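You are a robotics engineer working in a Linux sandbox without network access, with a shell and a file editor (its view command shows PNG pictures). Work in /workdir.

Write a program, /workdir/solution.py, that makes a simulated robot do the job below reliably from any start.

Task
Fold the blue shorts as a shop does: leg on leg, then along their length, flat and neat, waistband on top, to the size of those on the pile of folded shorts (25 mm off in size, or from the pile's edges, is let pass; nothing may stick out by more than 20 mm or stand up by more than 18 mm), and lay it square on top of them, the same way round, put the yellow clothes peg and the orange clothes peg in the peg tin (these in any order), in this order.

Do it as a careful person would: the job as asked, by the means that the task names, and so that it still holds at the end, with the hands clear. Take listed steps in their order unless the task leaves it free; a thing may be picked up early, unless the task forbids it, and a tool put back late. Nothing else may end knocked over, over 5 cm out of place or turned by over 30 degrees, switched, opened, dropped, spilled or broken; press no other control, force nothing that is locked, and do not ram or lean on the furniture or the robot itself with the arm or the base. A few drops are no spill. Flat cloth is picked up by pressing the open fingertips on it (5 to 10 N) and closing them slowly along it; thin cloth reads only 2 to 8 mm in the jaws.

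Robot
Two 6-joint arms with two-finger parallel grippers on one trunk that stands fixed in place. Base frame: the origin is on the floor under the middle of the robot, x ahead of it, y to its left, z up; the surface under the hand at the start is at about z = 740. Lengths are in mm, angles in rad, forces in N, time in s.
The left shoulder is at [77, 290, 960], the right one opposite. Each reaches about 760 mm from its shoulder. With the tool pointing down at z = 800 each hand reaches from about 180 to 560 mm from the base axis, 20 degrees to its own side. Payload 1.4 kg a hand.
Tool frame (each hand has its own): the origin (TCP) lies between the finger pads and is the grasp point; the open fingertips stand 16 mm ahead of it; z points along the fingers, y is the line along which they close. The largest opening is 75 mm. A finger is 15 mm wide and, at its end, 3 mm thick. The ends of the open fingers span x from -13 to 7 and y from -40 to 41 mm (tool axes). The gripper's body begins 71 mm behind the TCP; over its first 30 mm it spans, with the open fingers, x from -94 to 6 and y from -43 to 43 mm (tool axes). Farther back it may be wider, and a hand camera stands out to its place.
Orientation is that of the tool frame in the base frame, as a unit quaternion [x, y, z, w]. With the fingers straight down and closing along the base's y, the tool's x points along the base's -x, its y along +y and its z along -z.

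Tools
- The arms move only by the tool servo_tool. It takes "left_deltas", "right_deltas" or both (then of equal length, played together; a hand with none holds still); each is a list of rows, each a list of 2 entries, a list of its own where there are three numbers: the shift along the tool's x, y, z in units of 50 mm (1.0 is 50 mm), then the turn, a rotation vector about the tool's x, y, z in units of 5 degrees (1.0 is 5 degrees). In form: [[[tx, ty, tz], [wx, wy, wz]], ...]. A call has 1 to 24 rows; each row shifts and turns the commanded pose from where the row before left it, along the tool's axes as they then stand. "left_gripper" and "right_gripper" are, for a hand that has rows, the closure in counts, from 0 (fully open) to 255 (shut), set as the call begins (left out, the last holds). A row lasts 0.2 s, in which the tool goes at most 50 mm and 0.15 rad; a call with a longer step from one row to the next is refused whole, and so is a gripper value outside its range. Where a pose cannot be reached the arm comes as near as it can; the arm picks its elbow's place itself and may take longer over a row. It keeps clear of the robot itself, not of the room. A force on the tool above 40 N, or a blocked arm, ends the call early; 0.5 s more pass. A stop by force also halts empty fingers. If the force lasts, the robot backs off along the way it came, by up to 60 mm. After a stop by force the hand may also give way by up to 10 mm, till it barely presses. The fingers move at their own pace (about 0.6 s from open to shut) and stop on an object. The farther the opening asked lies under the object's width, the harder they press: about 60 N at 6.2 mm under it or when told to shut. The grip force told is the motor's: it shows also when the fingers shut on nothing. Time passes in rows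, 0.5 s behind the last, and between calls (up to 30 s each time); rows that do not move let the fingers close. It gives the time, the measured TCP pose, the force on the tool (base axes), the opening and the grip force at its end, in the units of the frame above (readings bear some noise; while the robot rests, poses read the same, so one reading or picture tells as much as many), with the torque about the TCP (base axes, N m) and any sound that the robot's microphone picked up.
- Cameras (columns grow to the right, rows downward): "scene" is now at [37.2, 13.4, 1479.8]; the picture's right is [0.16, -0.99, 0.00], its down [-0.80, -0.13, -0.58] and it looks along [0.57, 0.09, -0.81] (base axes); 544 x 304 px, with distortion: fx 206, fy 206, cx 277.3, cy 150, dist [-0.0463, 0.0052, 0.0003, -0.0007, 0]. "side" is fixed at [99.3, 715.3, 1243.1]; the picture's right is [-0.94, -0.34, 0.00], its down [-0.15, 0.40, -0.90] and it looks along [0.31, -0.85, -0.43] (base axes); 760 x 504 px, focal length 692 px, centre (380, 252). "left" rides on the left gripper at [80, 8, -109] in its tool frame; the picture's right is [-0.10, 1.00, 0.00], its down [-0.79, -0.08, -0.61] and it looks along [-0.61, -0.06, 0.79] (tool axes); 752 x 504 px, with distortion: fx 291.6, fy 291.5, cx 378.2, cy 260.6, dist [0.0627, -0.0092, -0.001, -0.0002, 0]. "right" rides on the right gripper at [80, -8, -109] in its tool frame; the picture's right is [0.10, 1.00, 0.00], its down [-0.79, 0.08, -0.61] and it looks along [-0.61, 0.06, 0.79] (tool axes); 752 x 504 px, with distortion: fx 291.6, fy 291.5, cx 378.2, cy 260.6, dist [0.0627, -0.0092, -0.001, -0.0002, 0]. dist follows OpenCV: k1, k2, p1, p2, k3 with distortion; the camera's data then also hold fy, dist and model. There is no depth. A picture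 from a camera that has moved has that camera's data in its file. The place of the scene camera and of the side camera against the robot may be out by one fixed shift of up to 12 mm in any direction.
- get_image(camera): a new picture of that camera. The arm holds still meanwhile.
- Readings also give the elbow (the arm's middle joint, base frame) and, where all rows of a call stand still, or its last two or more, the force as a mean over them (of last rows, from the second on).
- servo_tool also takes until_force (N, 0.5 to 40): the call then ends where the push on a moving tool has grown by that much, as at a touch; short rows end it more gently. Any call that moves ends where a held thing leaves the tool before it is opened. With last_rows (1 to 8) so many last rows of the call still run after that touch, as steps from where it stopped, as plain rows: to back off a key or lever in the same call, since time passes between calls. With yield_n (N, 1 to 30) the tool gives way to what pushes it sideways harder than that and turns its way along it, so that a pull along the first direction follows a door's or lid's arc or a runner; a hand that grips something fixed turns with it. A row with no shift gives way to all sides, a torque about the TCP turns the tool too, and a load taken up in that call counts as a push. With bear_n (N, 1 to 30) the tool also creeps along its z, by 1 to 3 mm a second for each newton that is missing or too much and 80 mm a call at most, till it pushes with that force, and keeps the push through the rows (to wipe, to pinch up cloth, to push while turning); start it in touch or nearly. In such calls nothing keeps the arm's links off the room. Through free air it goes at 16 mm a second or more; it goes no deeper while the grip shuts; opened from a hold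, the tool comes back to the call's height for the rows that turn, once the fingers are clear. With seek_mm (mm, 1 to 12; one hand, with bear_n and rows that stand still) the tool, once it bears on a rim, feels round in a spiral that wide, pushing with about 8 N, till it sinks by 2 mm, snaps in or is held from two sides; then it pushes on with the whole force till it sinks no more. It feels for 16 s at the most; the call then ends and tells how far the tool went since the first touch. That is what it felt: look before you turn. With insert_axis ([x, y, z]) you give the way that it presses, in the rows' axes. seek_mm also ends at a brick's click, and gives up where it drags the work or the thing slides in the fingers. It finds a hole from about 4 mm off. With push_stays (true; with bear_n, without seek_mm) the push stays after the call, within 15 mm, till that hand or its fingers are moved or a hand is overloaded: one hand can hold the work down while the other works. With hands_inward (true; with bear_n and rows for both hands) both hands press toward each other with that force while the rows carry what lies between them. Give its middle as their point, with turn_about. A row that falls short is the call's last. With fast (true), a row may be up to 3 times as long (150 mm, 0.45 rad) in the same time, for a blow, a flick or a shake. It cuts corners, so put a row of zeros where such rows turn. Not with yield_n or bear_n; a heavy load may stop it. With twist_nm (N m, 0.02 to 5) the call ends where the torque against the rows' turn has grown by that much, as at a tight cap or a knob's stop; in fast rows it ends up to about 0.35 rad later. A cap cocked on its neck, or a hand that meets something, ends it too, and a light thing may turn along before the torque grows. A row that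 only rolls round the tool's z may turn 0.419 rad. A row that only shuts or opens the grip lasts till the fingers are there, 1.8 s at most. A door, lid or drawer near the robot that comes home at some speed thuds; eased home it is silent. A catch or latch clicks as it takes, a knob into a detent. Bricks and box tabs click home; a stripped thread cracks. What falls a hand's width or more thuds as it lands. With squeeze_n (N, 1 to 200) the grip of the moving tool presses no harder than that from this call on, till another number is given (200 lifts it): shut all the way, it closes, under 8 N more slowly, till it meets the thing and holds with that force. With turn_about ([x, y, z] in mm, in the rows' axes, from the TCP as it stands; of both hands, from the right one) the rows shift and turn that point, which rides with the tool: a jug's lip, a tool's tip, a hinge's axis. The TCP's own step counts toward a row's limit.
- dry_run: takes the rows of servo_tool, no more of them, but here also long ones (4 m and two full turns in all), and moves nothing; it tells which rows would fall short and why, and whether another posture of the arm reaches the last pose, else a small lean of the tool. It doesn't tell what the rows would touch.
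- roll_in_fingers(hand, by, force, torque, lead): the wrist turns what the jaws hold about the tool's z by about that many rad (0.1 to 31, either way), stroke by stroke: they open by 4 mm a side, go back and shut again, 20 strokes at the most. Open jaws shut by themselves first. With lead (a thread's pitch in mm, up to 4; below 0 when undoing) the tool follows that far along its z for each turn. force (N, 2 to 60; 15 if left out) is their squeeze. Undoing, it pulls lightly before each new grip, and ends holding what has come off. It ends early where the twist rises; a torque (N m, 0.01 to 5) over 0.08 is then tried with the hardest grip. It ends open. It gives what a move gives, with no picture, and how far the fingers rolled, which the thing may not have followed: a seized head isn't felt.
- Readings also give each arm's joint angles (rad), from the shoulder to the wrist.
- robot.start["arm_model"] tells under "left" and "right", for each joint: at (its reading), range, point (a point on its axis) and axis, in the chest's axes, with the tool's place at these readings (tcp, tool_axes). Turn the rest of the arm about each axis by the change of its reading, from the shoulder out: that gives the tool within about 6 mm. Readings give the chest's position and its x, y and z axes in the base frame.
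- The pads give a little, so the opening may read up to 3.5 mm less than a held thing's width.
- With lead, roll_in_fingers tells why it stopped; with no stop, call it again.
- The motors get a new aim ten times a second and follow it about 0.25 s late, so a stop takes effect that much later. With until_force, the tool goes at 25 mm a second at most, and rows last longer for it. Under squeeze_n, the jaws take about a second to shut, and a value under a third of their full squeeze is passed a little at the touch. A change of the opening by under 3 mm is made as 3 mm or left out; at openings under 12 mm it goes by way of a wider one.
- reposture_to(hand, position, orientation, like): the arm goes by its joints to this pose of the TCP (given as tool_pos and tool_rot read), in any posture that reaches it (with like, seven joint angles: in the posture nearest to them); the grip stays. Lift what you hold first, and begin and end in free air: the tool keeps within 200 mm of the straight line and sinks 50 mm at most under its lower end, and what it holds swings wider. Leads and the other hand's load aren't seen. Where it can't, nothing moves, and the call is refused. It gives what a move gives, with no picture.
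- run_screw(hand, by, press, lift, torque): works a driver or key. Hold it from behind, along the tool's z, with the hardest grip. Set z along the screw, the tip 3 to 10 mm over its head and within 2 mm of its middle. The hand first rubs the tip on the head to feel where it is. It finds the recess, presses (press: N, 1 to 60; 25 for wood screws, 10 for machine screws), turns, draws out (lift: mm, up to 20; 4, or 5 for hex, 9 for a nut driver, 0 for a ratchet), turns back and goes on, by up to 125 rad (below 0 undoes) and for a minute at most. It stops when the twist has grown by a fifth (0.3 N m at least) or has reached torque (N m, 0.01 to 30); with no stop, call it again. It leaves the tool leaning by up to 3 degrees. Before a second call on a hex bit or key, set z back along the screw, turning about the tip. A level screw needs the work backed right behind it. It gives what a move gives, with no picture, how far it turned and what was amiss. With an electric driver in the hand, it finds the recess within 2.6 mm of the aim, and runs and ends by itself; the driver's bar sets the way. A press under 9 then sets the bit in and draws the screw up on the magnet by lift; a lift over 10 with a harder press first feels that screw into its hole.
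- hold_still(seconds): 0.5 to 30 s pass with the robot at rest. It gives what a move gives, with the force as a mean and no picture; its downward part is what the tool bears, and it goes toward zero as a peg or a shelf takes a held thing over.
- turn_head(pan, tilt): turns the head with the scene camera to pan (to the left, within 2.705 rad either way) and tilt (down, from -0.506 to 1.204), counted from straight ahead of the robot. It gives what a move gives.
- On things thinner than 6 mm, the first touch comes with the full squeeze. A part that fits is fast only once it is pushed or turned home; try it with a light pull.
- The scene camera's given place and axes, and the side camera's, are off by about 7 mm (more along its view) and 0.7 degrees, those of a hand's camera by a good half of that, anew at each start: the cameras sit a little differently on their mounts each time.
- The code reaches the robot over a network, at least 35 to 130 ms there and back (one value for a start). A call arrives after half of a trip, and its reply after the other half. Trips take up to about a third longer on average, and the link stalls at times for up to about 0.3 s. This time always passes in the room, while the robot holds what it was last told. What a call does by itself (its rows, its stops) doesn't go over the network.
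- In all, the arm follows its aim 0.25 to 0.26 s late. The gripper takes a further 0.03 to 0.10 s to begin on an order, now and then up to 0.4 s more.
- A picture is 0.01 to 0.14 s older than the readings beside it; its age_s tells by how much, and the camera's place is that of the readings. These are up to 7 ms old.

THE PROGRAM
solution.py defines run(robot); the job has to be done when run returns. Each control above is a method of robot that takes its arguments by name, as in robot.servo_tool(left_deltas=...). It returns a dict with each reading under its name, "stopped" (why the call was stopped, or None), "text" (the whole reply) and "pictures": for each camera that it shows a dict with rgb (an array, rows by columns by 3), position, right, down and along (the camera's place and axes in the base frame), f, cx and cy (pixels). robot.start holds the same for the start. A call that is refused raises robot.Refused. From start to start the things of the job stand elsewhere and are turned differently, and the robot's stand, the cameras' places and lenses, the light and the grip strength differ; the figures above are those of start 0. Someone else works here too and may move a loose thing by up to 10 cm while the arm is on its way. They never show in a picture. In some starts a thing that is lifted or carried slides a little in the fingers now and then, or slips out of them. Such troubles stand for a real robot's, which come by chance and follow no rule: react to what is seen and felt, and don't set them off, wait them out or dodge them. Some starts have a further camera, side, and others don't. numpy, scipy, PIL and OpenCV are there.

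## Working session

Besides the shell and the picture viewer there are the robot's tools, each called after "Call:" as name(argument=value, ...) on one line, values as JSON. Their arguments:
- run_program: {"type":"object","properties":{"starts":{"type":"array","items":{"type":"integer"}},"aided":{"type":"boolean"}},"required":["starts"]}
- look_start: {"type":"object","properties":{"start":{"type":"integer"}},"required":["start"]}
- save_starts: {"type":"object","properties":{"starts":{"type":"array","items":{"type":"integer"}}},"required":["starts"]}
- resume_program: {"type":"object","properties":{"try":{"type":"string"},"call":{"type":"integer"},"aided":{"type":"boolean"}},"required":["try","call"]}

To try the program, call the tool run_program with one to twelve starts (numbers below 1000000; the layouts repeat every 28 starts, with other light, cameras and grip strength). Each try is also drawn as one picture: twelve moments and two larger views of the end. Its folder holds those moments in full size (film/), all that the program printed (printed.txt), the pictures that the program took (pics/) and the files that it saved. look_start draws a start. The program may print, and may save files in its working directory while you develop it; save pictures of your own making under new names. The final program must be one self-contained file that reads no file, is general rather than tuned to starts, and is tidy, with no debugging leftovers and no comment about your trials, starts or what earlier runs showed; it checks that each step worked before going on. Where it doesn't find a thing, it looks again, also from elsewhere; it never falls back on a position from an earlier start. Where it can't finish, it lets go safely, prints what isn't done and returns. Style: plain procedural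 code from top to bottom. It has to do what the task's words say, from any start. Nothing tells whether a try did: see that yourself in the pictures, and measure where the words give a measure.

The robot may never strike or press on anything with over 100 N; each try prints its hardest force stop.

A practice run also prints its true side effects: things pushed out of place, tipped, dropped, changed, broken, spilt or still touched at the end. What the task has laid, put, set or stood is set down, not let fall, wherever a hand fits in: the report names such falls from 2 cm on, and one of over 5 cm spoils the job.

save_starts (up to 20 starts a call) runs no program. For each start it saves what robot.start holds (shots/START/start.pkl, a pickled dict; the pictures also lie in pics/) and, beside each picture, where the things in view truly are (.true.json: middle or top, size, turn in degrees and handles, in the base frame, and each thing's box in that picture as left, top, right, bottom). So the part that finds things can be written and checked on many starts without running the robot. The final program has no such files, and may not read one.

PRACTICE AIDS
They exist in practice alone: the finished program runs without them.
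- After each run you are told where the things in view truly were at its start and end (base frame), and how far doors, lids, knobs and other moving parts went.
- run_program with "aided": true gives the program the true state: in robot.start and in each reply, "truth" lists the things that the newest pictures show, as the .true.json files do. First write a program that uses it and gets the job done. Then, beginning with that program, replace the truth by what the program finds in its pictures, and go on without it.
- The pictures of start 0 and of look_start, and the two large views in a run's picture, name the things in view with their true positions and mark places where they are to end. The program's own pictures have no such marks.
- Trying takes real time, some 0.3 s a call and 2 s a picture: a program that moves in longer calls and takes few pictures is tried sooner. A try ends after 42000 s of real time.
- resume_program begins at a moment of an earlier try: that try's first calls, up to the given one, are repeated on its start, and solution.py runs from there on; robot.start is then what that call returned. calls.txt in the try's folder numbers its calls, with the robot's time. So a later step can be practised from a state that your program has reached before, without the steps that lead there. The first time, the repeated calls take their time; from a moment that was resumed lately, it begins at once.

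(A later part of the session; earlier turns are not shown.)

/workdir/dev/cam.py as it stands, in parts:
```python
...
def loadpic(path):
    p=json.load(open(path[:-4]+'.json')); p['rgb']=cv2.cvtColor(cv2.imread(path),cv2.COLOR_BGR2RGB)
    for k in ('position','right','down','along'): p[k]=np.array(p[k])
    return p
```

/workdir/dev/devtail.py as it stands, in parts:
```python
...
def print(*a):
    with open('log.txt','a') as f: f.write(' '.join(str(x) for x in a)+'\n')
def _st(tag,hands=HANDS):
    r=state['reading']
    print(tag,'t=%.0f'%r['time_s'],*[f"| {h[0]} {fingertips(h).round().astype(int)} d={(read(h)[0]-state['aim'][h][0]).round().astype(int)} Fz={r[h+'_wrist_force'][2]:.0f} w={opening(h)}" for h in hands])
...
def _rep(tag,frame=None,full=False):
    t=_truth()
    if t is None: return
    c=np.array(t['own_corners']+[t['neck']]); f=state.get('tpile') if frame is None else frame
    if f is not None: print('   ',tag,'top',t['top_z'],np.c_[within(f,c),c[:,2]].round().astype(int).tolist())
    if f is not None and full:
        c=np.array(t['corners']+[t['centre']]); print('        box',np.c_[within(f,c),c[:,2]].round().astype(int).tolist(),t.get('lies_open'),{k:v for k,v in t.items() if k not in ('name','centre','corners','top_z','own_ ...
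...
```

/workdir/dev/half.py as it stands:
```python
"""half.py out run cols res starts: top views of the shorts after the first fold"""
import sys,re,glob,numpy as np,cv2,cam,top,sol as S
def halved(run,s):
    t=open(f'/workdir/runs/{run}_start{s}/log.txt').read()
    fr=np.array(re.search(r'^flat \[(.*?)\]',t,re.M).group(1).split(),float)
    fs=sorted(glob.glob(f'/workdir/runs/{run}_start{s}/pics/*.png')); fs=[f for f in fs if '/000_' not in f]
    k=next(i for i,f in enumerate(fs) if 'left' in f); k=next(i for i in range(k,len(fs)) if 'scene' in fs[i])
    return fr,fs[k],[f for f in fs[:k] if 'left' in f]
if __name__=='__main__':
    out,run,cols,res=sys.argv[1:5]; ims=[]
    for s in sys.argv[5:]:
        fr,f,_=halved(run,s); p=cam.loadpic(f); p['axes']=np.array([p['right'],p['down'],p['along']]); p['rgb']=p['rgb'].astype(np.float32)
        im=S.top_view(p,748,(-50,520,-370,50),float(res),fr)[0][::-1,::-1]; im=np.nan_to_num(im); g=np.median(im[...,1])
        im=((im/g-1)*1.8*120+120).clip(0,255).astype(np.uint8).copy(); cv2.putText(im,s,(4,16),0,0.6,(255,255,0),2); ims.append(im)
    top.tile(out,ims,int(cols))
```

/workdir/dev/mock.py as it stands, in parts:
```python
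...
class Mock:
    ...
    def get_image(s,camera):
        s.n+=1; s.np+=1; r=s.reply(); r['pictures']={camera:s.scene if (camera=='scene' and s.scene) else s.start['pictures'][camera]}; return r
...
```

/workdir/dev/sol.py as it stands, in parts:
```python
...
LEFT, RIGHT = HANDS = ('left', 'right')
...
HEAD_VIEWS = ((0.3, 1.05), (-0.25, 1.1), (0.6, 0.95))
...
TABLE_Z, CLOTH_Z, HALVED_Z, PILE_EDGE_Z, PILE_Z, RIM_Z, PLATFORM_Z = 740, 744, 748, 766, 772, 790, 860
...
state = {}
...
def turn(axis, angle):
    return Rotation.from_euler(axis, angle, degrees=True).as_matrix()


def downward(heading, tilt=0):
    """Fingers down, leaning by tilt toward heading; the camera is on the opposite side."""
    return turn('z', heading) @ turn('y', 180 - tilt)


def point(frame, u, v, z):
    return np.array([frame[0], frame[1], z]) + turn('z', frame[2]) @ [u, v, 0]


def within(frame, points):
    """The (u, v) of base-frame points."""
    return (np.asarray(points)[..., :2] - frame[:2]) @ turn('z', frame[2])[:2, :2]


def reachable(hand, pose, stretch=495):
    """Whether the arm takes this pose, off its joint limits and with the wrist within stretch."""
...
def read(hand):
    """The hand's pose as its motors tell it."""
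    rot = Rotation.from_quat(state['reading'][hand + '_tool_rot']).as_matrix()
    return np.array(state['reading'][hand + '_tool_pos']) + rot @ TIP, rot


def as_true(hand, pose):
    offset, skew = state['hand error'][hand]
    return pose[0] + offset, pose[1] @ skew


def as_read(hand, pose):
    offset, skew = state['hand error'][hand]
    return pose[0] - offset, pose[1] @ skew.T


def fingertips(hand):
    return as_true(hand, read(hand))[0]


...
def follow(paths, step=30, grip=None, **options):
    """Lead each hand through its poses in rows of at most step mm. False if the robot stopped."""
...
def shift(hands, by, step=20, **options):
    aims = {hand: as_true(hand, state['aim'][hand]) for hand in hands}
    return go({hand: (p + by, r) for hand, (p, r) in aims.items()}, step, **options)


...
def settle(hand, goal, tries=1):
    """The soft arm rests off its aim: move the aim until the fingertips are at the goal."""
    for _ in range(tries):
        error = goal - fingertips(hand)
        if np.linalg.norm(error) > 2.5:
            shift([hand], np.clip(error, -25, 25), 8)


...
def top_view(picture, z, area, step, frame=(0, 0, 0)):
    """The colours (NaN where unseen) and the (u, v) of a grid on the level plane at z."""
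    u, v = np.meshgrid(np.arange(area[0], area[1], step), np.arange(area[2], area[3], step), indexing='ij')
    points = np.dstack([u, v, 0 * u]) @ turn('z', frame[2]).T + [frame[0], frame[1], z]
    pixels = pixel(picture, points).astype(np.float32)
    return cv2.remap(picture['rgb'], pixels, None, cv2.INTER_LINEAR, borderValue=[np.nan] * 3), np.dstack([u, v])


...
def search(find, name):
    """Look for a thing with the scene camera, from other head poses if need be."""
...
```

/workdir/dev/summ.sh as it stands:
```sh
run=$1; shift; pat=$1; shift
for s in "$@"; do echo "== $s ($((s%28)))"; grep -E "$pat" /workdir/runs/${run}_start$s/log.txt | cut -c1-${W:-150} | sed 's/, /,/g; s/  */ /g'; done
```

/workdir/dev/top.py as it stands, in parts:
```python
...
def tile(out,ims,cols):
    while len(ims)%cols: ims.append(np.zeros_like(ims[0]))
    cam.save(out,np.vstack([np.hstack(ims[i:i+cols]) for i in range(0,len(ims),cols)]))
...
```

```bash
cd /workdir/dev; sed -n 346,503p sol.py; cat mock.py | head -120
```

```text
        cost = (abs(length - 78) / 20 + max(width - 30, 0) / 6 + max(170 - bright, 0) / 25
                + 2 * (1 - coloured(rgb[ring], 'table').mean()))
        if cost < least:
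            best, least = frame, cost
    return best


def find_tin(picture, area=TABLE_AREA, step=2.0):
    """Middle of the tin, from its silhouette on the plane of its rim, or None."""
    rgb, xy = top_view(picture, RIM_Z, area, step)
    evidence = coloured(rgb, 'tin').astype(np.float32) - coloured(rgb, 'table')
    eye = picture['position']
    shrink = (eye[2] - RIM_Z) / (eye[2] - TABLE_Z)
    angles = np.linspace(0, 2 * np.pi, 48)
    rim = TIN_RADIUS * np.stack([np.cos(angles), np.sin(angles)], -1)
    place, half = xy.mean((0, 1)), int(85 / step)
    for _ in range(3):
        foot = (0.94 * rim + place - eye[:2]) * shrink + eye[:2] - place
        body = np.zeros((2 * half + 1,) * 2, np.uint8)
        cv2.fillConvexPoly(body, cv2.convexHull(np.int32(np.round(np.vstack([rim, foot])[:, ::-1] / step + half))), 1)
        ring = cv2.dilate(body, cv2.getStructuringElement(cv2.MORPH_ELLIPSE, (int(28 / step) | 1,) * 2)) - body
        scores = [cv2.filter2D(evidence, -1, k / np.float32(k.sum()), borderType=cv2.BORDER_CONSTANT)
                  for k in (body, ring)]
        score = np.minimum(scores[0], 0.5 + scores[0] / 2) - 0.6 * scores[1]
        best = np.unravel_index(score.argmax(), score.shape)
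        place = xy[best]
    return place if scores[0][best] > 0.35 and scores[1][best] < -0.15 else None


def search(find, name):
    """Look for a thing with the scene camera, from other head poses if need be."""
    for view in (HEAD_VIEWS[0],) + HEAD_VIEWS:
        if view != state['head']:
            state['robot'].turn_head(pan=view[0], tilt=view[1])
            state['head'] = view
        found = find(look('scene'))
        if found is not None:
            return found
        stand_aside()
    raise Failed('cannot find ' + name)


# ---------------------------------------------------------------- calibrating

def align_hand_camera(hand):
    """With blue cloth behind the open fingers, put the camera where it sees their tips in place."""
    picture = look(hand)
    tip, rot = read(hand)
    misses = []
    for side in (-1, 1):
        expected = pixel(picture, tip + rot @ [4.3, side * (opening(hand) / 2 + 2), 2])
        column, row = np.round(expected).astype(int) - 25
        rows, columns = np.nonzero(coloured(picture['rgb'][row:row + 60, column:column + 51], 'blue') == 0)
        if len(rows) and rows.min() > 0:
            misses.append([column + columns[rows < rows.min() + 3].mean(), row + rows.min()] - expected)
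    if len(misses) == 2 and np.linalg.norm(misses[0] - misses[1]) < 10:
        depth = (tip - picture['position']) @ picture['axes'][2]
        state['camera error'][hand][:2] -= np.mean(misses, 0) * depth / picture['f']


def locate_hand(hand, colour, z, outline, frame):
    """Learn how the hand truly stands in this posture from its view of a cloth's known outline."""
    picture = look(hand)
    tip, rot = read(hand)
    edge, real = cloth_edge(picture, colour, z, around(tip, 400), 1.5)
    rays = np.column_stack([edge, np.full(len(edge), z)])[real] - picture['position']
    weights = 250 * abs(rays[:, 2]) / (rays ** 2).sum(1)
    rays, weights = rays[weights > 0.15], weights[weights > 0.15]
    if len(rays) < 50:
        return False

    def gaps(q):
        skew = rot @ Rotation.from_rotvec(q[3:], degrees=True).as_matrix() @ rot.T
        eye, turned = tip + q[:3] + skew @ (picture['position'] - tip), rays @ skew.T
        return off_outline(within(frame, eye + turned * (z - eye[2]) / turned[:, 2:]), outline) * weights

    def misfit(q, tolerance):
        robust = tolerance * np.sqrt(np.log1p((gaps(q) / tolerance) ** 2))
        return np.concatenate([robust * np.sqrt(30 / len(rays)), q / [12, 12, 8, 2, 2, 2]])

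    q = np.zeros(6)
    for tolerance in (20, 6, 2):
        q = least_squares(misfit, q, args=(tolerance,), x_scale=[4, 4, 4, 1, 1, 1], max_nfev=40).x
    if (gaps(q) < 4).mean() < 0.6 or np.linalg.norm(q[:3]) > 55 or np.linalg.norm(q[3:]) > 10:
        return False
    state['hand error'][hand] = q[:3], Rotation.from_rotvec(q[3:], degrees=True).as_matrix()
    return True


def locate_from(poses, colour, z, outline, frame, width):
    """Take the hands to these poses and locate them there, else from higher up."""
    go(poses, 100, grip=width)
    lost = list(poses)
    for _ in range(3):
        set_fingers(lost, width)
        lost = [hand for hand in lost if not locate_hand(hand, colour, z, outline, frame)]
        if not lost:
            return True
        shift(lost, np.array([0, 0, 40]), 45)
    return False


# ---------------------------------------------------------------- leg on leg

def hem_in_view(frame):
    rgb, _ = top_view(look('scene'), TABLE_Z, (-16, -6, -280, 280), 2.0, frame)
    return coloured(rgb, 'table').mean() > 0.5


def slide_shorts_out(frame):
    """Press on the shorts with both hands and slide them away from the robot's platform."""
    slide = np.array([max(243 - frame[0], 30), 0, 0])
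    spots = {LEFT: point(frame, 400, 165, CLOTH_Z), RIGHT: point(frame, 400, -165, CLOTH_Z)}
    poses = {hand: (spot, leaning(hand, spot + slide, 0)) for hand, spot in spots.items()}
    go({hand: (p + [-40, 0, 150], r) for hand, (p, r) in poses.items()}, 100)
    press(poses, 75, 18)
    shift(HANDS, slide, 15)
    shift(HANDS, np.array([-20, 0, 110]), 45)
    stand_aside()


def survey_flat_shorts():
    """Their frame, once they lie clear of the platform. Their size tells the scene camera's height."""
    scale = search(find_flat_shorts, 'the flat blue shorts')[1]
    height = state['robot'].start['pictures']['scene']['position'][2] - CLOTH_Z
    state['camera error']['scene'][2] += height * (1 / scale - 1)
    for slides_left in (2, 1, 0):
        frame = search(find_flat_shorts, 'the flat blue shorts')[0]
        if hem_in_view(frame) or not slides_left:
            return frame
        slide_shorts_out(frame)


def pinch_hem(frame, rot):
    """Gather the left leg's hem near its corner. Gives the u of the cloth's end in the fingers."""
    for u in (20, 25, 16, 31):
        press({LEFT: (point(frame, u, 280, CLOTH_Z), rot @ turn('x', -2))}, 40, 17)
        pinch([LEFT])
        if opening(LEFT) > 0.7:
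            return u + 16
        set_fingers([LEFT], 40)
        shift([LEFT], np.array([0, 0, 45]), 45)
    raise Failed('cannot pinch the hem')


def fold_leg_on_leg():
    frame = survey_flat_shorts()
    heading = frame[2]
    tilt = next((t for t in (0, 10, 15, 20, 25)
                 if reachable(LEFT, (point(frame, 45, -300, 790), downward(heading - 90, t)), 500)), 30)
    go({LEFT: (point(frame, 70, 170, 820), downward(heading))}, 100, grip=40)
    set_fingers([LEFT], 40)
    align_hand_camera(LEFT)

    # Locate the hand where it will let go, then where it will pinch.
    errors = []
    for v, rot in ((-295, downward(heading - 90, tilt)), (285, downward(heading + 90, tilt))):
        go({LEFT: (point(frame, 50, 0, 850), downward(heading))}, 100)
"""kinematic stand-in for the robot: checks row limits and reach"""
import sys,os,copy,glob,importlib.util,numpy as np
from scipy.spatial.transform import Rotation as Rot
import cam, ik as IK
class Refused(Exception): pass
class Mock:
    Refused=Refused
    def __init__(s,i,scene=None):
        s.i=i; s.start=cam.load(i); s.start['truth']=list(cam.truth(i).values()); s.t=0; s.n=0; s.np=0; s.warn=[]
        s.P={h:(np.array(s.start[h+'_tool_pos'],float),Rot.from_quat(s.start[h+'_tool_rot']).as_matrix()) for h in IK.BASE}
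        s.w={h:75. for h in IK.BASE}; s.scene=scene; s.trace=[]
    def reply(s):
        r={k:v for k,v in s.start.items() if k!='pictures'}; r['pictures']={}; r['stopped']=None; r['text']=''; r['time_s']=round(s.t,1)
        for h,(p,R) in s.P.items():
            q=p.copy(); q[2]+=max(0,744-(p+14*R[:,2])[2])
            r[h+'_tool_pos']=q.tolist(); r[h+'_tool_rot']=Rot.from_matrix(R).as_quat().tolist(); r[h+'_grip_width']=max(s.w[h],s.held(h))
        return r
    def held(s,h): return 7.
    def servo_tool(s,**k):
        s.n+=1; n=None
        for h in s.P:
            rows=k.get(h+'_deltas')
            if h+'_gripper' in k:
                assert rows and 0<=k[h+'_gripper']<=255; s.w[h]=75*(1-k[h+'_gripper']/255)
            if not rows: continue
            assert 1<=len(rows)<=24 and n in (None,len(rows)); n=len(rows)
            for j,(t,w) in enumerate(rows):
                t=np.array(t)*50; w=np.radians(np.array(w)*5); m=3 if k.get('fast') else 1
                assert np.linalg.norm(t)<=50.001*m and np.linalg.norm(w)<=0.15001*m,(s.n,t,w)
                p,R=s.P[h]; s.P[h]=p,R=p+R@t,R@Rot.from_rotvec(w).as_matrix(); s.trace.append((s.n,h,p,R))
                if not IK.ok(h,p,R,dmax=512,m=0.0):
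                    q,d=IK.ik(h,p,R); w=f'call {s.n} {h} row {j} p={p.round()} d={d:.0f} q={None if q is None else q.round(2)}'
                    if not s.warn or s.warn[-1].split()[:3]!=w.split()[:3]: s.warn.append(w)
        s.t+=0.2*n+0.6; return s.reply()
    def turn_head(s,**k): s.n+=1; s.t+=1; return s.reply()
    def hold_still(s,seconds): s.n+=1; s.t+=seconds; return s.reply()
    def dry_run(s,**k): return {'text':''}
    def get_image(s,camera):
        s.n+=1; s.np+=1; r=s.reply(); r['pictures']={camera:s.scene if (camera=='scene' and s.scene) else s.start['pictures'][camera]}; return r
def module(path='/workdir/solution.py'):
    sp=importlib.util.spec_from_file_location('sol',path); m=importlib.util.module_from_spec(sp); sp.loader.exec_module(m); return m
if __name__=='__main__':
    os.makedirs('/tmp/mock',exist_ok=True); os.chdir('/tmp/mock')
    for i in map(int,sys.argv[1:]):
        open('log.txt','w'); r=Mock(i); module().run(r); print(i,'t',round(r.t),'calls',r.n,'pics',r.np,*r.warn,sep=' | ' if r.warn else ' ')
        t=open('log.txt').read()
        if 'Traceback' in t: print(t[t.find('Traceback'):])
```

```bash
cd /workdir/dev; python half.py h17 017 6 2.0 142 143 144 146 148 149 150 151 155 156 163 166; cat top.py; ls /workdir/runs | tail -14; ls /workdir/runs/017_start143 /workdir/runs/017_start143/film
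```

```text
"""top.py out run which cols res starts... : top views in the true pile frame of the scene pictures; which = 'last', or 'm' (each measure while holding)"""
import sys,glob,re,numpy as np,cv2,cam,sol as S
def info(run,s):
    t=open(f'/workdir/runs/{run}_start{s}/log.txt').read()
    m=re.findall(r'^pile \[(.*?)\] true',t,re.M); pile=np.array(m[0].split(),float)
    m=re.search(r'scene err \[(.*?)\]',t); err=np.array(m.group(1).split(),float)
    return pile,err,t
def view(f,pile,err,res=1.0,z=790,area=(-80,380,-400,80)):
    p=cam.loadpic(f); p['position']=p['position']+err; p['axes']=np.array([p['right'],p['down'],p['along']]); p['rgb']=p['rgb'].astype(np.float32)
    im=np.nan_to_num(S.top_view(p,z,area,res,pile)[0])[::-1,::-1].clip(0,255).astype(np.uint8).copy()
    pts=np.array([((area[3]-v)/res,(area[1]-u)/res) for u,v in S.PILE]).round().astype(np.int32)
    for a in pts: cv2.circle(im,tuple(map(int,a)),2,(255,255,0),-1)
    return im
def tile(out,ims,cols):
    while len(ims)%cols: ims.append(np.zeros_like(ims[0]))
    cam.save(out,np.vstack([np.hstack(ims[i:i+cols]) for i in range(0,len(ims),cols)]))
def scenes(run,s): return sorted(glob.glob(f'/workdir/runs/{run}_start{s}/pics/*_scene.png'))
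if __name__=='__main__':
    out,run,which,cols,res=sys.argv[1:6]; ims=[]
    for s in sys.argv[6:]:
        pile,err,t=info(run,s); fs=scenes(run,s)
        if which=='last': fs=fs[-1:]
        else: fs=[fs[int(k)] for k in which.split(',')]
        for f in fs:
            im=view(f,pile,err,float(res)); cv2.putText(im,s+' '+f.split('/')[-1][:3],(4,16),0,0.6,(255,255,0),2); ims.append(im)
    tile(out,ims,int(cols))
016_start94
016_start95
017_start142
017_start143
017_start144
017_start146
017_start148
017_start149
017_start150
017_start151
017_start155
017_start156
017_start163
017_start166
/workdir/runs/017_start143:
calls.txt
film
film.png
log.txt
pics
printed.txt
solution.py

/workdir/runs/017_start143/film:
00_0s.png
01_3s.png
02_20s.png
03_32s.png
04_40s.png
05_61s.png
06_73s.png
07_74s.png
08_93s.png
09_97s.png
10_108s.png
11_120s.png
```

View /workdir/view/h17.png

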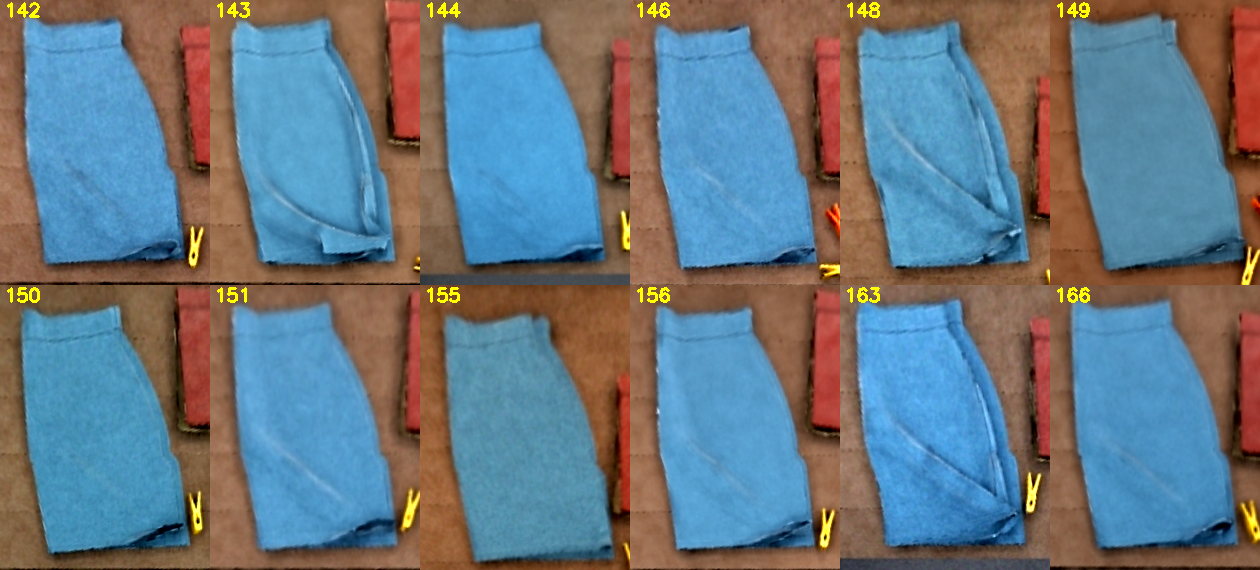

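```bash
cd /workdir/dev; bash summ.sh 017 'EAR|held top|ear top|^pinch.*\| l [^|]*$|down|swept' 142 143 144 146 148 150 163 166; ls /workdir/runs/017_start143/pics
```

```text
== 142 (2)
pinch t=20 | l [284 593 743] d=[10 3 16] Fz=7 w=6.3
EAR 2
down t=27 | l [293 24 757] d=[-1 12 6] Fz=2 w=3.7
 held top 774.0 [[1,-322,743],[57,-320,751],[462,-195,757],[477,-188,748],[466,-8,762]]
swept t=30 | l [226 8 755] d=[ 2 6 -7] Fz=-2 w=29.6
 ear top 773.0 [[1,-322,742],[16,-307,771],[462,-195,757],[477,-188,748],[466,-8,761]]
== 143 (3)
pinch t=21 | l [287 502 737] d=[11 2 10] Fz=7 w=2.4
EAR 0
down t=28 | l [305 -66 757] d=[5 8 9] Fz=1 w=2.4
 held top 786.0 [[0,-324,742],[51,-293,779],[454,-182,760],[476,-190,749],[457,-11,765]]
swept t=30 | l [303 -68 757] d=[3 6 9] Fz=1 w=30.4
 ear top 792.0 [[0,-324,742],[60,-295,791],[455,-182,760],[476,-190,749],[457,-10,764]]
== 144 (4)
pinch t=20 | l [238 489 744] d=[ 9 0 17] Fz=14 w=6.4
EAR 0
down t=27 | l [251 -79 758] d=[5 8 8] Fz=2 w=5.8
 held top 773.0 [[1,-325,743],[61,-318,750],[468,-184,757],[476,-191,748],[466,-1,754]]
swept t=28 | l [248 -81 758] d=[2 7 9] Fz=2 w=29.8
 ear top 773.0 [[1,-325,742],[26,-316,773],[468,-184,757],[476,-191,748],[467,-1,753]]
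== 146 (6)
pinch t=21 | l [364 490 749] d=[13 0 22] Fz=14 w=3.6
EAR 1
down t=31 | l [369 -87 765] d=[1 7 0] Fz=1 w=3.4
 held top 774.0 [[0,-329,742],[56,-324,760],[461,-188,757],[474,-189,748],[461,-5,759]]
swept t=38 | l [ 317 -105 762] d=[ -1 -3 -11] Fz=-3 w=30.5
 ear top 772.0 [[0,-329,742],[15,-321,772],[461,-188,757],[474,-189,748],[461,-4,757]]
== 148 (8)
pinch t=31 | l [292 505 744] d=[ 6 2 17] Fz=12 w=2.2
EAR 1
down t=40 | l [302 -69 763] d=[-2 6 -1] Fz=0 w=1.9
 held top 797.0 [[-2,-328,742],[38,-292,784],[446,-166,761],[470,-186,749],[448,2,760]]
swept t=42 | l [264 -76 766] d=[10 7 -7] Fz=-0 w=30.1
 ear top 795.0 [[-2,-328,742],[30,-290,785],[446,-166,761],[470,-186,749],[448,2,760]]
== 150 (10)
pinch t=20 | l [348 440 748] d=[14 6 21] Fz=17 w=3.3
EAR 1
down t=30 | l [ 355 -142 766] d=[3 7 3] Fz=2 w=3.3
 held top 773.0 [[1,-334,742],[59,-317,763],[463,-178,755],[474,-190,748],[458,2,750]]
swept t=32 | l [ 303 -164 766] d=[ 2 -7 -5] Fz=-2 w=30.4
 ear top 774.0 [[1,-334,743],[30,-316,774],[463,-178,755],[474,-190,748],[458,2,750]]
== 163 (23)
pinch t=19 | l [222 560 739] d=[11 3 12] Fz=9 w=0.0
pinch t=26 | l [227 546 739] d=[ 6 5 12] Fz=9 w=3.2
EAR 3
down t=34 | l [246 -24 758] d=[4 9 7] Fz=2 w=2.9
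 held top 785.0 [[0,-323,742],[51,-304,776],[466,-168,754],[478,-193,749],[466,1,753]]
swept t=35 | l [244 -26 759] d=[3 7 8] Fz=2 w=29.8
 ear top 784.0 [[1,-323,742],[43,-302,774],[466,-167,754],[478,-193,749],[466,1,752]]
== 166 (26)
pinch t=21 | l [337 454 743] d=[12 4 16] Fz=10 w=0.0
pinch t=30 | l [343 444 742] d=[10 4 15] Fz=12 w=6.2
EAR 3
down t=38 | l [ 350 -127 755] d=[ 7 16 6] Fz=0 w=2.2
 held top 771.0 [[-2,-326,743],[62,-293,771],[464,-183,756],[474,-191,749],[463,-1,752]]
swept t=39 | l [ 348 -134 758] d=[ 5 10 9] Fz=1 w=30.2
 ear top 783.0 [[-1,-327,743],[26,-308,782],[464,-183,756],[474,-191,748],[462,0,752]]
000_left.json
000_left.png
000_right.json
000_right.png
000_scene.json
000_scene.png
000_side.json
000_side.png
003_scene.json
003_scene.png
004_scene.json
004_scene.png
005_scene.json
005_scene.png
008_left.json
008_left.png
013_left.json
013_left.png
018_left.json
018_left.png
029_left.json
029_left.png
032_left.json
032_left.png
036_scene.json
036_scene.png
037_scene.json
037_scene.png
040_left.json
040_left.png
041_right.json
041_right.png
045_left.json
045_left.png
046_right.json
046_right.png
054_scene.json
054_scene.png
061_scene.json
061_scene.png
069_scene.json
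069_scene.png
070_scene.json
070_scene.png
071_scene.json
071_scene.png
072_scene.json
072_scene.png
075_right.json
075_right.png
077_right.json
077_right.png
085_right.json
085_right.png
094_right.json
094_right.png
097_scene.json
097_scene.png
098_scene.json
098_scene.png
099_scene.json
099_scene.png
102_right.json
102_right.png
104_right.json
104_right.png
114_right.json
114_right.png
123_right.json
123_right.png
```

```bash
cd /workdir/dev; python - <<'E'
import half,cv2,numpy as np,top
ims=[]
for s in (142,144,143,155):
    fr,f,L=half.halved('017',s)
    for g in L[-2:]:
        im=cv2.imread(g)[:,:,::-1][60:420,130:630].copy(); cv2.putText(im,f'{s} {g[-12:-4]}',(4,16),0,0.6,(255,255,0),2); ims.append(cv2.resize(im,None,fx=0.75,fy=0.75))
top.tile('ear',ims,4)
E
bash summ.sh 017 'EAR|held top|ear top|^pinch.*\| l [^|]*$|down|swept|true' 155
```

```text
== 155 (15)
 true top 757.0 [[308,-102,742],[310,538,727],[782,408,745],[777,30,749],[778,218,742]]
pinch t=54 | l [332 522 759] d=[-12 1 32] Fz=27 w=2.4
EAR 2
down t=61 | l [345 -52 759] d=[-18 -2 0] Fz=2 w=2.2
 held top 767.0 [[-7,-330,744],[43,-318,764],[470,-158,751],[466,-191,749],[455,4,744]]
swept t=70 | l [277 -52 749] d=[-16 7 -22] Fz=-1 w=30.6
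 ear top 765.0 [[-16,-327,742],[3,-320,756],[466,-163,751],[461,-196,749],[453,-1,744]]
pile [ 382. -134.4 -0.4] true [ 370. -114. 0.]
 true top 765.0 [[293,-109,742],[312,-102,756],[775,55,751],[770,22,749],[762,217,744]]
pile [ 381.5 -136. -0.4] true [ 370. -114. 0.]
```

View /workdir/view/ear.png

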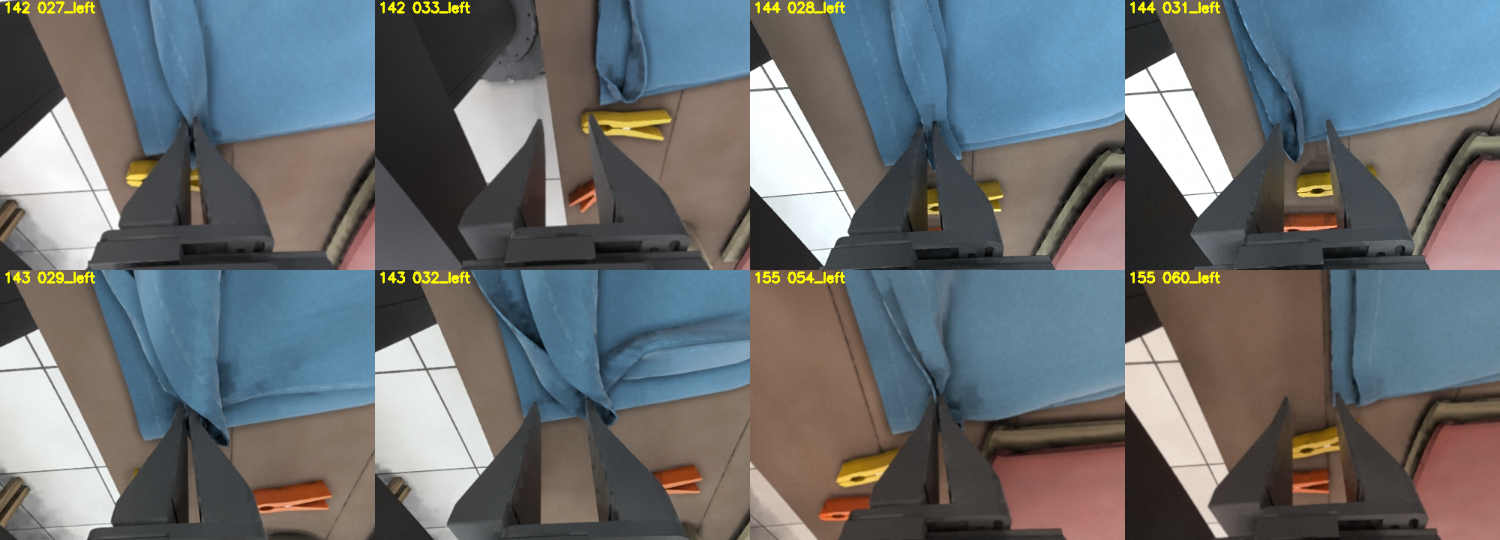

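```bash
cd /workdir/dev; python - <<'E'
import glob,re,ast,numpy as np
rows=[]
for d in sorted(glob.glob('/workdir/runs/01[3-7]_start*')):
    try: t=open(d+'/log.txt').read()
    except: continue
    i=t.find('halved')
    if i<0: continue
    a=t[:i]; p=re.findall(r'^pinch t=\d+ \| l \[(.*?)\] d=\[(.*?)\] Fz=(\S+) w=(\S+)',a,re.M)
    f=re.findall(r'true top (\S+) (\[\[.*\]\])',a); m=re.search(r'true top (\S+) (\[\[.*\]\])',t[i:])
    if not(p and f and m): continue
    c0=np.array(ast.literal_eval(f[-1][1])); c=np.array(ast.literal_eval(m.group(2))); pos=np.array(p[-1][0].split(),float)
    rows.append((float(p[-1][3]),d.split('/')[-1].replace('_start',' '),len(p),'Fz',p[-1][2],'rel corner',(pos-c0[1])[:2].astype(int).tolist(),'top',m.group(1),'hem',(c[1]-c[0]).tolist(),'waist',(c[2]-c[3])[:2].tolist()))
for r in sorted(rows): print(*r)
E
```

```text
2.2 017 148 1 Fz 12 rel corner [22, -31] top 795.0 hem [32, 39, 43] waist [-24, 20]
2.4 017 143 1 Fz 7 rel corner [22, -25] top 780.0 hem [18, 25, 22] waist [-21, 8]
2.4 017 155 1 Fz 27 rel corner [22, -16] top 765.0 hem [19, 7, 14] waist [5, 33]
2.9 017 151 1 Fz 11 rel corner [38, -34] top 772.0 hem [37, 10, 28] waist [-9, 10]
3.0 015 39 1 Fz 12 rel corner [36, -36] top 773.0 hem [39, 8, 31] waist [-8, 16]
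3.0 015 48 1 Fz 8 rel corner [28, -37] top 783.0 hem [35, 28, 36] waist [-9, 28]
3.1 015 54 1 Fz 9 rel corner [39, -27] top 773.0 hem [14, 5, 31] waist [-11, 1]
3.1 016 95 1 Fz 9 rel corner [27, -32] top 775.0 hem [32, -2, 33] waist [-8, 0]
3.2 017 163 2 Fz 9 rel corner [12, -31] top 784.0 hem [44, 21, 32] waist [-12, 26]
3.3 016 67 1 Fz 9 rel corner [21, -35] top 771.0 hem [26, 15, 27] waist [-10, -6]
3.3 017 150 1 Fz 17 rel corner [33, -37] top 774.0 hem [29, 18, 31] waist [-11, 12]
3.4 015 336 1 Fz 7 rel corner [33, -28] top 774.0 hem [26, 10, 32] waist [-12, 6]
3.4 015 53 1 Fz 5 rel corner [25, -40] top 773.0 hem [24, 8, 31] waist [-14, -1]
3.4 016 34 1 Fz 12 rel corner [25, -50] top 771.0 hem [43, 3, 25] waist [-12, 0]
3.4 016 59 1 Fz 6 rel corner [30, -27] top 769.0 hem [35, 12, 25] waist [-9, 2]
3.5 015 38 1 Fz 18 rel corner [36, -26] top 774.0 hem [35, 24, 32] waist [-10, 14]
3.6 015 24 1 Fz 9 rel corner [15, -35] top 767.0 hem [17, 6, 18] waist [-7, 7]
3.6 016 44 1 Fz 7 rel corner [36, -32] top 770.0 hem [26, 26, 21] waist [-9, 4]
3.6 017 146 1 Fz 14 rel corner [49, -37] top 772.0 hem [15, 8, 30] waist [-13, 1]
3.7 015 31 1 Fz 8 rel corner [22, -38] top 772.0 hem [28, 7, 30] waist [-9, 1]
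3.7 015 36 1 Fz 12 rel corner [24, -41] top 771.0 hem [42, 5, 29] waist [-6, 7]
3.8 015 16 1 Fz 10 rel corner [32, -35] top 772.0 hem [37, 4, 30] waist [-10, 2]
3.8 016 122 1 Fz 16 rel corner [27, -30] top 771.0 hem [33, 20, 28] waist [-8, 13]
4.0 016 94 1 Fz 16 rel corner [51, -31] top 777.0 hem [34, 32, 34] waist [-10, 17]
4.2 017 149 1 Fz 21 rel corner [61, -32] top 764.0 hem [34, 1, 16] waist [10, 28]
4.3 016 123 1 Fz 12 rel corner [40, -26] top 775.0 hem [44, 13, 29] waist [-9, -2]
6.0 016 66 1 Fz 15 rel corner [35, -35] top 771.0 hem [25, 27, 29] waist [-12, 5]
6.1 015 2 1 Fz 7 rel corner [21, -27] top 773.0 hem [23, 10, 31] waist [-14, 0]
6.2 017 156 2 Fz 11 rel corner [11, -32] top 772.0 hem [38, 12, 30] waist [-11, 3]
6.2 017 166 2 Fz 12 rel corner [28, -33] top 783.0 hem [27, 20, 39] waist [-10, 8]
6.3 017 142 1 Fz 7 rel corner [19, -34] top 773.0 hem [15, 15, 29] waist [-15, -7]
6.4 016 82 1 Fz 13 rel corner [36, -32] top 772.0 hem [36, 13, 30] waist [-7, 20]
6.4 017 144 1 Fz 14 rel corner [23, -38] top 772.0 hem [16, 9, 30] waist [-8, 7]
6.5 015 32 1 Fz 19 rel corner [35, -55] top 773.0 hem [34, 7, 31] waist [-8, 5]
6.6 016 45 1 Fz 8 rel corner [30, -30] top 768.0 hem [39, 19, 19] waist [-11, 4]
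6.8 016 76 1 Fz 11 rel corner [37, -32] top 769.0 hem [30, 12, 26] waist [-10, 0]
```

```bash
cd /workdir/runs; for s in 143 148 163; do echo == $s; grep -nE "squeeze_n|get_image" 017_start$s/calls.txt | cut -c1-110 | head -16; sed -n '1,/^halved/p' 017_start$s/log.txt | grep -E "^flat|locate|mount|^pinch" | cut -c1-140; done; sed -n 20,32p 017_start143/calls.txt | cut -c1-160
```

```text
== 143
3:3 2.8 s get_image
4:4 3.3 s get_image
5:5 3.4 s get_image
8:8 5.7 s get_image
12:12 9.5 s get_image
16:16 14.1 s get_image
25:25 28.6 s get_image
28:28 31.0 s get_image
31:31 34.3 s get_image
32:32 34.7 s get_image
35:35 38.2 s get_image
36:36 38.6 s get_image
39:39 41.2 s get_image
40:40 41.8 s get_image
47:47 55.5 s get_image
53:53 64.8 s get_image
flat [263.6 220.1   1.1]
  mount [-0.3 -2.4  0. ]
  locate left blue True [  4.  26. -10.] [ 1.2  2.  -4.8]
  locate left blue True [ 0.  1. -6.] [ 0.8  1.  -4.2]
pinch t=21 | l [287 502 737] d=[11  2 10] Fz=7 w=2.4
== 148
3:3 3.0 s get_image
4:4 3.3 s get_image
11:11 13.4 s get_image
12:12 13.6 s get_image
13:13 13.7 s get_image
16:16 16.0 s get_image
20:20 19.6 s get_image
24:24 24.5 s get_image
33:33 39.7 s get_image
37:37 43.4 s get_image
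40:40 46.5 s get_image
41:41 46.7 s get_image
44:44 50.4 s get_image
45:45 50.8 s get_image
48:48 53.4 s get_image
49:49 53.8 s get_image
flat [269.8 223.6   0. ]
  mount [3.9 0.8 0. ]
  locate left blue True [ 4. 15. -4.] [-0.1  0.5  3.7]
  locate left blue True [ 3. -5.  1.] [-2.2  1.2  1.9]
pinch t=31 | l [292 505 744] d=[ 6  2 17] Fz=12 w=2.2
== 163
3:3 2.7 s get_image
4:4 2.9 s get_image
5:5 3.0 s get_image
8:8 5.1 s get_image
12:12 8.6 s get_image
16:16 13.0 s get_image
31:31 34.1 s get_image
34:34 36.2 s get_image
37:37 39.5 s get_image
38:38 39.7 s get_image
41:41 43.1 s get_image
42:42 43.6 s get_image
45:45 46.2 s get_image
46:46 46.7 s get_image
53:53 60.0 s get_image
59:59 69.6 s get_image
flat [204.5 265.5   0.6]
  mount [0.3 3.  0. ]
  locate left blue True [-5. 20. -4.] [-0.6  2.1 -4.6]
  locate left blue True [-7. -3. -6.] [-1.3  0.3 -4.1]
pinch t=19 | l [222 560 739] d=[11  3 12] Fz=9 w=0.0
pinch t=26 | l [227 546 739] d=[ 6  5 12] Fz=9 w=3.2
20 20.7 s servo_tool
21 26.1 s servo_tool
22 26.9 s servo_tool
23 27.7 s servo_tool
24 28.5 s servo_tool
25 28.6 s get_image
26 29.7 s servo_tool
27 30.9 s servo_tool
28 31.0 s get_image
29 32.4 s servo_tool
30 34.2 s servo_tool
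31 34.3 s get_image
32 34.7 s get_image
```

```bash
cd /workdir/runs; sed -n 26,30p 017_start148/calls.txt; sed -n 24,29p 017_start163/calls.txt; cd ../dev; cat > res.py <<'E'


# ---- resume harness: state just after the hem pinch
RES={21:dict(frame=[263.6,220.1,1.1],e=[([4,26,-10],[1.2,2,-4.8]),([0,1,-6],[0.8,1,-4.2])],d=[11,2,10],u=36),
     31:dict(frame=[269.8,223.6,0],e=[([4,15,-4],[-0.1,0.5,3.7]),([3,-5,1],[-2.2,1.2,1.9])],d=[6,2,17],u=36),
     26:dict(frame=[204.5,265.5,0.6],e=[([-5,20,-4],[-0.6,2.1,-4.6]),([-7,-3,-6],[-1.3,0.3,-4.1])],d=[6,5,12],u=36)}
def resume(robot):
    state.update({'robot': robot, 'reading': robot.start, 'head': HEAD_VIEWS[0],
                  'camera error': {camera: np.zeros(3) for camera in ('scene', *HANDS)},
                  'hand error': {hand: (np.zeros(3), np.eye(3)) for hand in HANDS}})
    state['aim'] = {hand: read(hand) for hand in HANDS}
    R=RES[min(RES,key=lambda k:abs(k-robot.start['time_s']))]
    frame=np.array(R['frame']); errors=[(np.array(a,float),Rotation.from_rotvec(b,degrees=True).as_matrix()) for a,b in R['e']]
    tilt = next((t for t in (0, 10, 15, 20, 25) if reachable(LEFT, (point(frame, 45, -300, 790), downward(frame[2] - 90, t)), 500)), 30)
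    state['hand error'][LEFT]=errors[1]
    state['aim'][LEFT]=(read(LEFT)[0]-R['d'], as_read(LEFT,(0,downward(frame[2]+90,tilt)@turn('x',-2)))[1])
    print('flat',frame); print('tilt',tilt)
    return frame,errors,R['u'],tilt
def snap(tag,frame,cams=('scene',)):
    for c in cams:
        try: r=state['robot'].get_image(camera=c); state['truth']=r.get('truth')
        except Exception: pass
    _st(tag,[LEFT]); _rep(tag,frame)
def run(robot):
    try: trial(*resume(robot))
    except Exception: print(traceback.format_exc())
E
cat > e13.py <<'E'
def trial(frame,errors,u,tilt):
    heading=frame[2]
    end = point(frame, u, -within(frame, fingertips(LEFT))[1] - 6, CLOTH_Z + 12)
    state['hand error'][LEFT] = errors[0]
    start = as_true(LEFT, state['aim'][LEFT])[0]
    arc = []
    for s in np.linspace(0, 1, 25)[1:]:
        tip = start + (end - start) * s + turn('z', heading) @ [80 * np.sin(np.pi * s) ** 0.8, 0, 0]
        tip[2] = CLOTH_Z + np.interp(s, [0, 0.04, 0.1, 0.17, 0.25, 0.42, 0.93, 1], [0, 36, 59, 69, 69, 56, 51, 23])
        arc.append((tip, downward(heading + 90 - 180 * min(1, 2 * s) ** 0.8, tilt * abs(2 * s - 1))))
    for k in range(0,24,4):
        follow({LEFT: arc[k:k+4]}, 149); snap(f'arc{k+4}',frame,('side','scene'))
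    settle(LEFT, end, 2); snap('down',frame,('side','scene'))
    shift([LEFT],np.array([-25,-25,10]),10); snap('over',frame,('side','scene'))
E
cat sol.py devtail.py res.py e13.py > ../solution.py
```

```text
26 27.1 s servo_tool
27 29.3 s servo_tool
28 30.6 s servo_tool
29 35.9 s servo_tool
30 38.0 s servo_tool
24 22.7 s servo_tool
25 25.6 s servo_tool
26 26.4 s servo_tool
27 31.7 s servo_tool
28 32.5 s servo_tool
29 33.2 s servo_tool
```

Call:
resume_program(try="017_start143", call=20, aided=true)

```text
start 143: the program ran to its end; ended at 35 s after 25 calls; force stops 0; side effects: line shorts is still touched; picture: runs/018_start143/film.png
truly, at the start (base frame, mm): blue shorts middle [503.0, 210.0, 743.0], its own corners (two of the hem, then the upper outer ends) [[265.0, -107.0, 746.0], [265.0, 527.0, 746.0], [745.0, 408.0, 747.0], [744.0, 15.0, 750.0]], the middle of its top edge [745.0, 210.0, 743.0], 100% lying open; yellow clothes peg middle [245.0, -189.0, 748.0], turned 70.0 degrees; peg tin top [403.0, -329.0, 744.0], turned -86.0 degrees; orange clothes peg middle [386.0, -197.0, 748.0], turned 7.0 degrees; peg tin middle [403.0, -329.0, 765.0], turned -86.0 degrees; red stopper middle [393.0, -495.0, 785.0], turned -90.0 degrees; green stopper middle [445.0, -495.0, 785.0], turned -90.0 degrees; folded red shorts middle [640.0, -256.0, 764.0], turned -87.0 degrees; folded beige shorts middle [633.0, -250.0, 748.0], turned -90.0 degrees; mustard lid middle [506.0, -495.0, 774.0], turned -90.0 degrees
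truly, at the end (base frame, mm): blue shorts middle [488.0, 55.0, 747.0], its own corners (two of the hem, then the upper outer ends) [[263.0, -118.0, 742.0], [299.0, -110.0, 789.0], [716.0, 3.0, 747.0], [739.0, 17.0, 748.0]], the middle of its top edge [720.0, 183.0, 769.0], 49% lying open; yellow clothes peg middle [245.0, -189.0, 748.0], turned 70.0 degrees; peg tin top [403.0, -329.0, 744.0], turned -86.0 degrees; orange clothes peg middle [386.0, -197.0, 748.0], turned 7.0 degrees; peg tin middle [403.0, -329.0, 765.0], turned -86.0 degrees; red stopper middle [393.0, -495.0, 785.0], turned -90.0 degrees; green stopper middle [445.0, -495.0, 785.0], turned -90.0 degrees; mustard pot middle [385.0, -605.0, 762.0], turned -90.0 degrees; blue liner middle [385.0, -685.0, 767.0], turned -90.0 degrees; mustard lid middle [506.0, -495.0, 774.0], turned -90.0 degrees; folded beige shorts middle [633.0, -250.0, 748.0], turned -90.0 degrees; folded red shorts middle [640.0, -256.0, 764.0], turned -87.0 degrees; cruet post middle [565.0, -495.0, 806.0], turned -90.0 degrees; gallery plate middle [525.0, -632.0, 748.0], turned -90.0 degrees
```

```bash
cd /workdir/dev; grep -E "top|tilt|Trace" ../runs/018_start143/log.txt | cut -c1-130; python - <<'E'
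import cv2,numpy as np,top,glob
ims=[]
fs=sorted(glob.glob('/workdir/runs/018_start143/pics/*_side.png'))
fs=[f for f in fs if '/000_' not in f]
for g in fs[-8:]:
    im=cv2.imread(g)[:,:,::-1][150:504,60:620].copy(); cv2.putText(im,g[-12:-4],(4,16),0,0.6,(255,255,0),2); ims.append(cv2.resize(im,None,fx=0.7,fy=0.7))
top.tile('arc',ims,4)
E
```

```text
tilt 0
    arc4 top 826.0 [[-5, -328, 744], [70, 189, 826], [477, 185, 745], [475, -210, 749], [477, -14, 743]]
    arc8 top 830.0 [[-5, -328, 744], [102, 89, 827], [476, 185, 747], [475, -210, 749], [477, -14, 743]]
    arc12 top 826.0 [[-5, -328, 744], [109, -11, 826], [471, 97, 784], [475, -210, 749], [477, -14, 743]]
    arc16 top 825.0 [[-5, -328, 744], [110, -109, 825], [480, 13, 758], [475, -210, 749], [476, -14, 743]]
    arc20 top 825.0 [[-5, -328, 744], [90, -206, 824], [471, -111, 763], [475, -210, 749], [475, -14, 744]]
    arc24 top 800.0 [[-4, -330, 742], [48, -302, 793], [461, -189, 752], [475, -209, 749], [464, -17, 755]]
    down top 786.0 [[-4, -330, 743], [50, -306, 779], [461, -189, 752], [475, -210, 749], [464, -17, 756]]
    over top 796.0 [[-7, -338, 742], [29, -331, 789], [448, -226, 747], [471, -212, 748], [456, -46, 769]]
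```

View /workdir/view/arc.png

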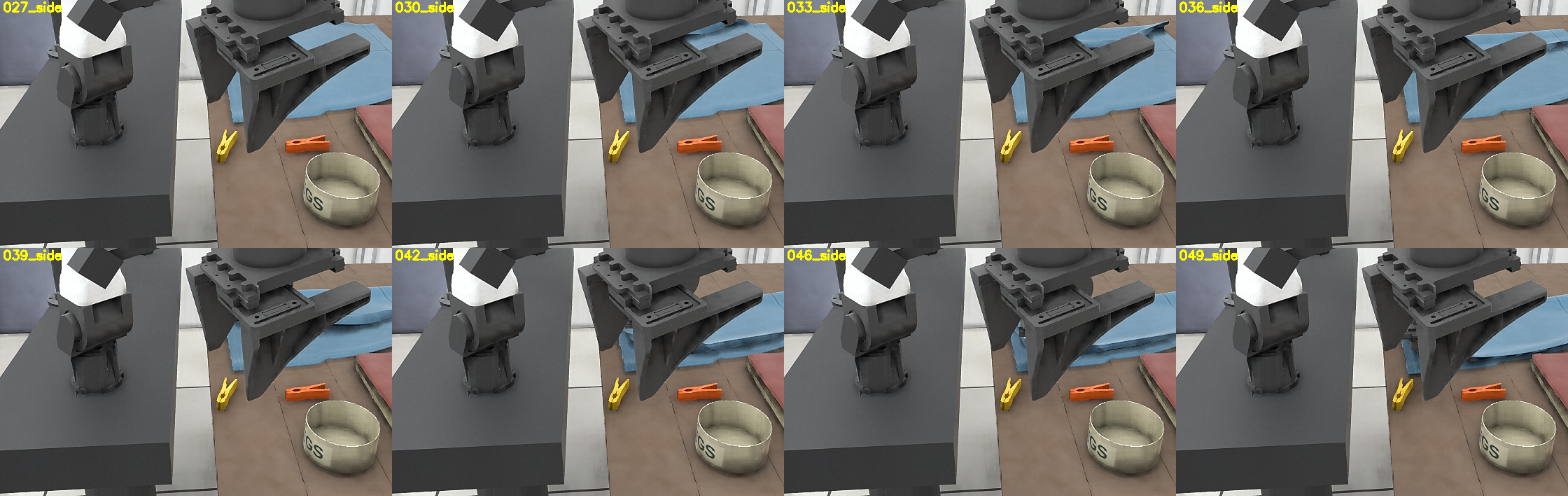

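```bash
cd /workdir/dev; cat > seq.py <<'E'
"""seq.py out cols res dirs... : top views (frame from the log's 'flat') of every scene picture after the 000 ones"""
import sys,re,glob,numpy as np,cv2,cam,top,sol as S
def tv(f,fr,res,lab,area=(-50,520,-370,60)):
    p=cam.loadpic(f); p['axes']=np.array([p['right'],p['down'],p['along']]); p['rgb']=p['rgb'].astype(np.float32)
    im=S.top_view(p,748,area,float(res),fr)[0][::-1,::-1]; im=np.nan_to_num(im); g=np.median(im[...,1])
    im=((im/g-1)*1.8*120+120).clip(0,255).astype(np.uint8).copy(); cv2.putText(im,lab,(4,16),0,0.55,(255,255,0),2); return im
if __name__=='__main__':
    out,cols,res,n=sys.argv[1:5]; ims=[]
    for d in sys.argv[5:]:
        t=open(f'/workdir/runs/{d}/log.txt').read(); fr=np.array(re.search(r'^flat \[(.*?)\]',t,re.M).group(1).split(),float)
        fs=[f for f in sorted(glob.glob(f'/workdir/runs/{d}/pics/*_scene.png')) if '/000_' not in f][-int(n):]
        ims+=[tv(f,fr,res,d.replace('_start',' ')+' '+f[-13:-10],*( [(-50,520,-370,330)] if 'W' in out else [])) for f in fs]
    top.tile(out,ims,int(cols))
E
python seq.py arcW 4 2 8 018_start143
```

```text
(no output)
```

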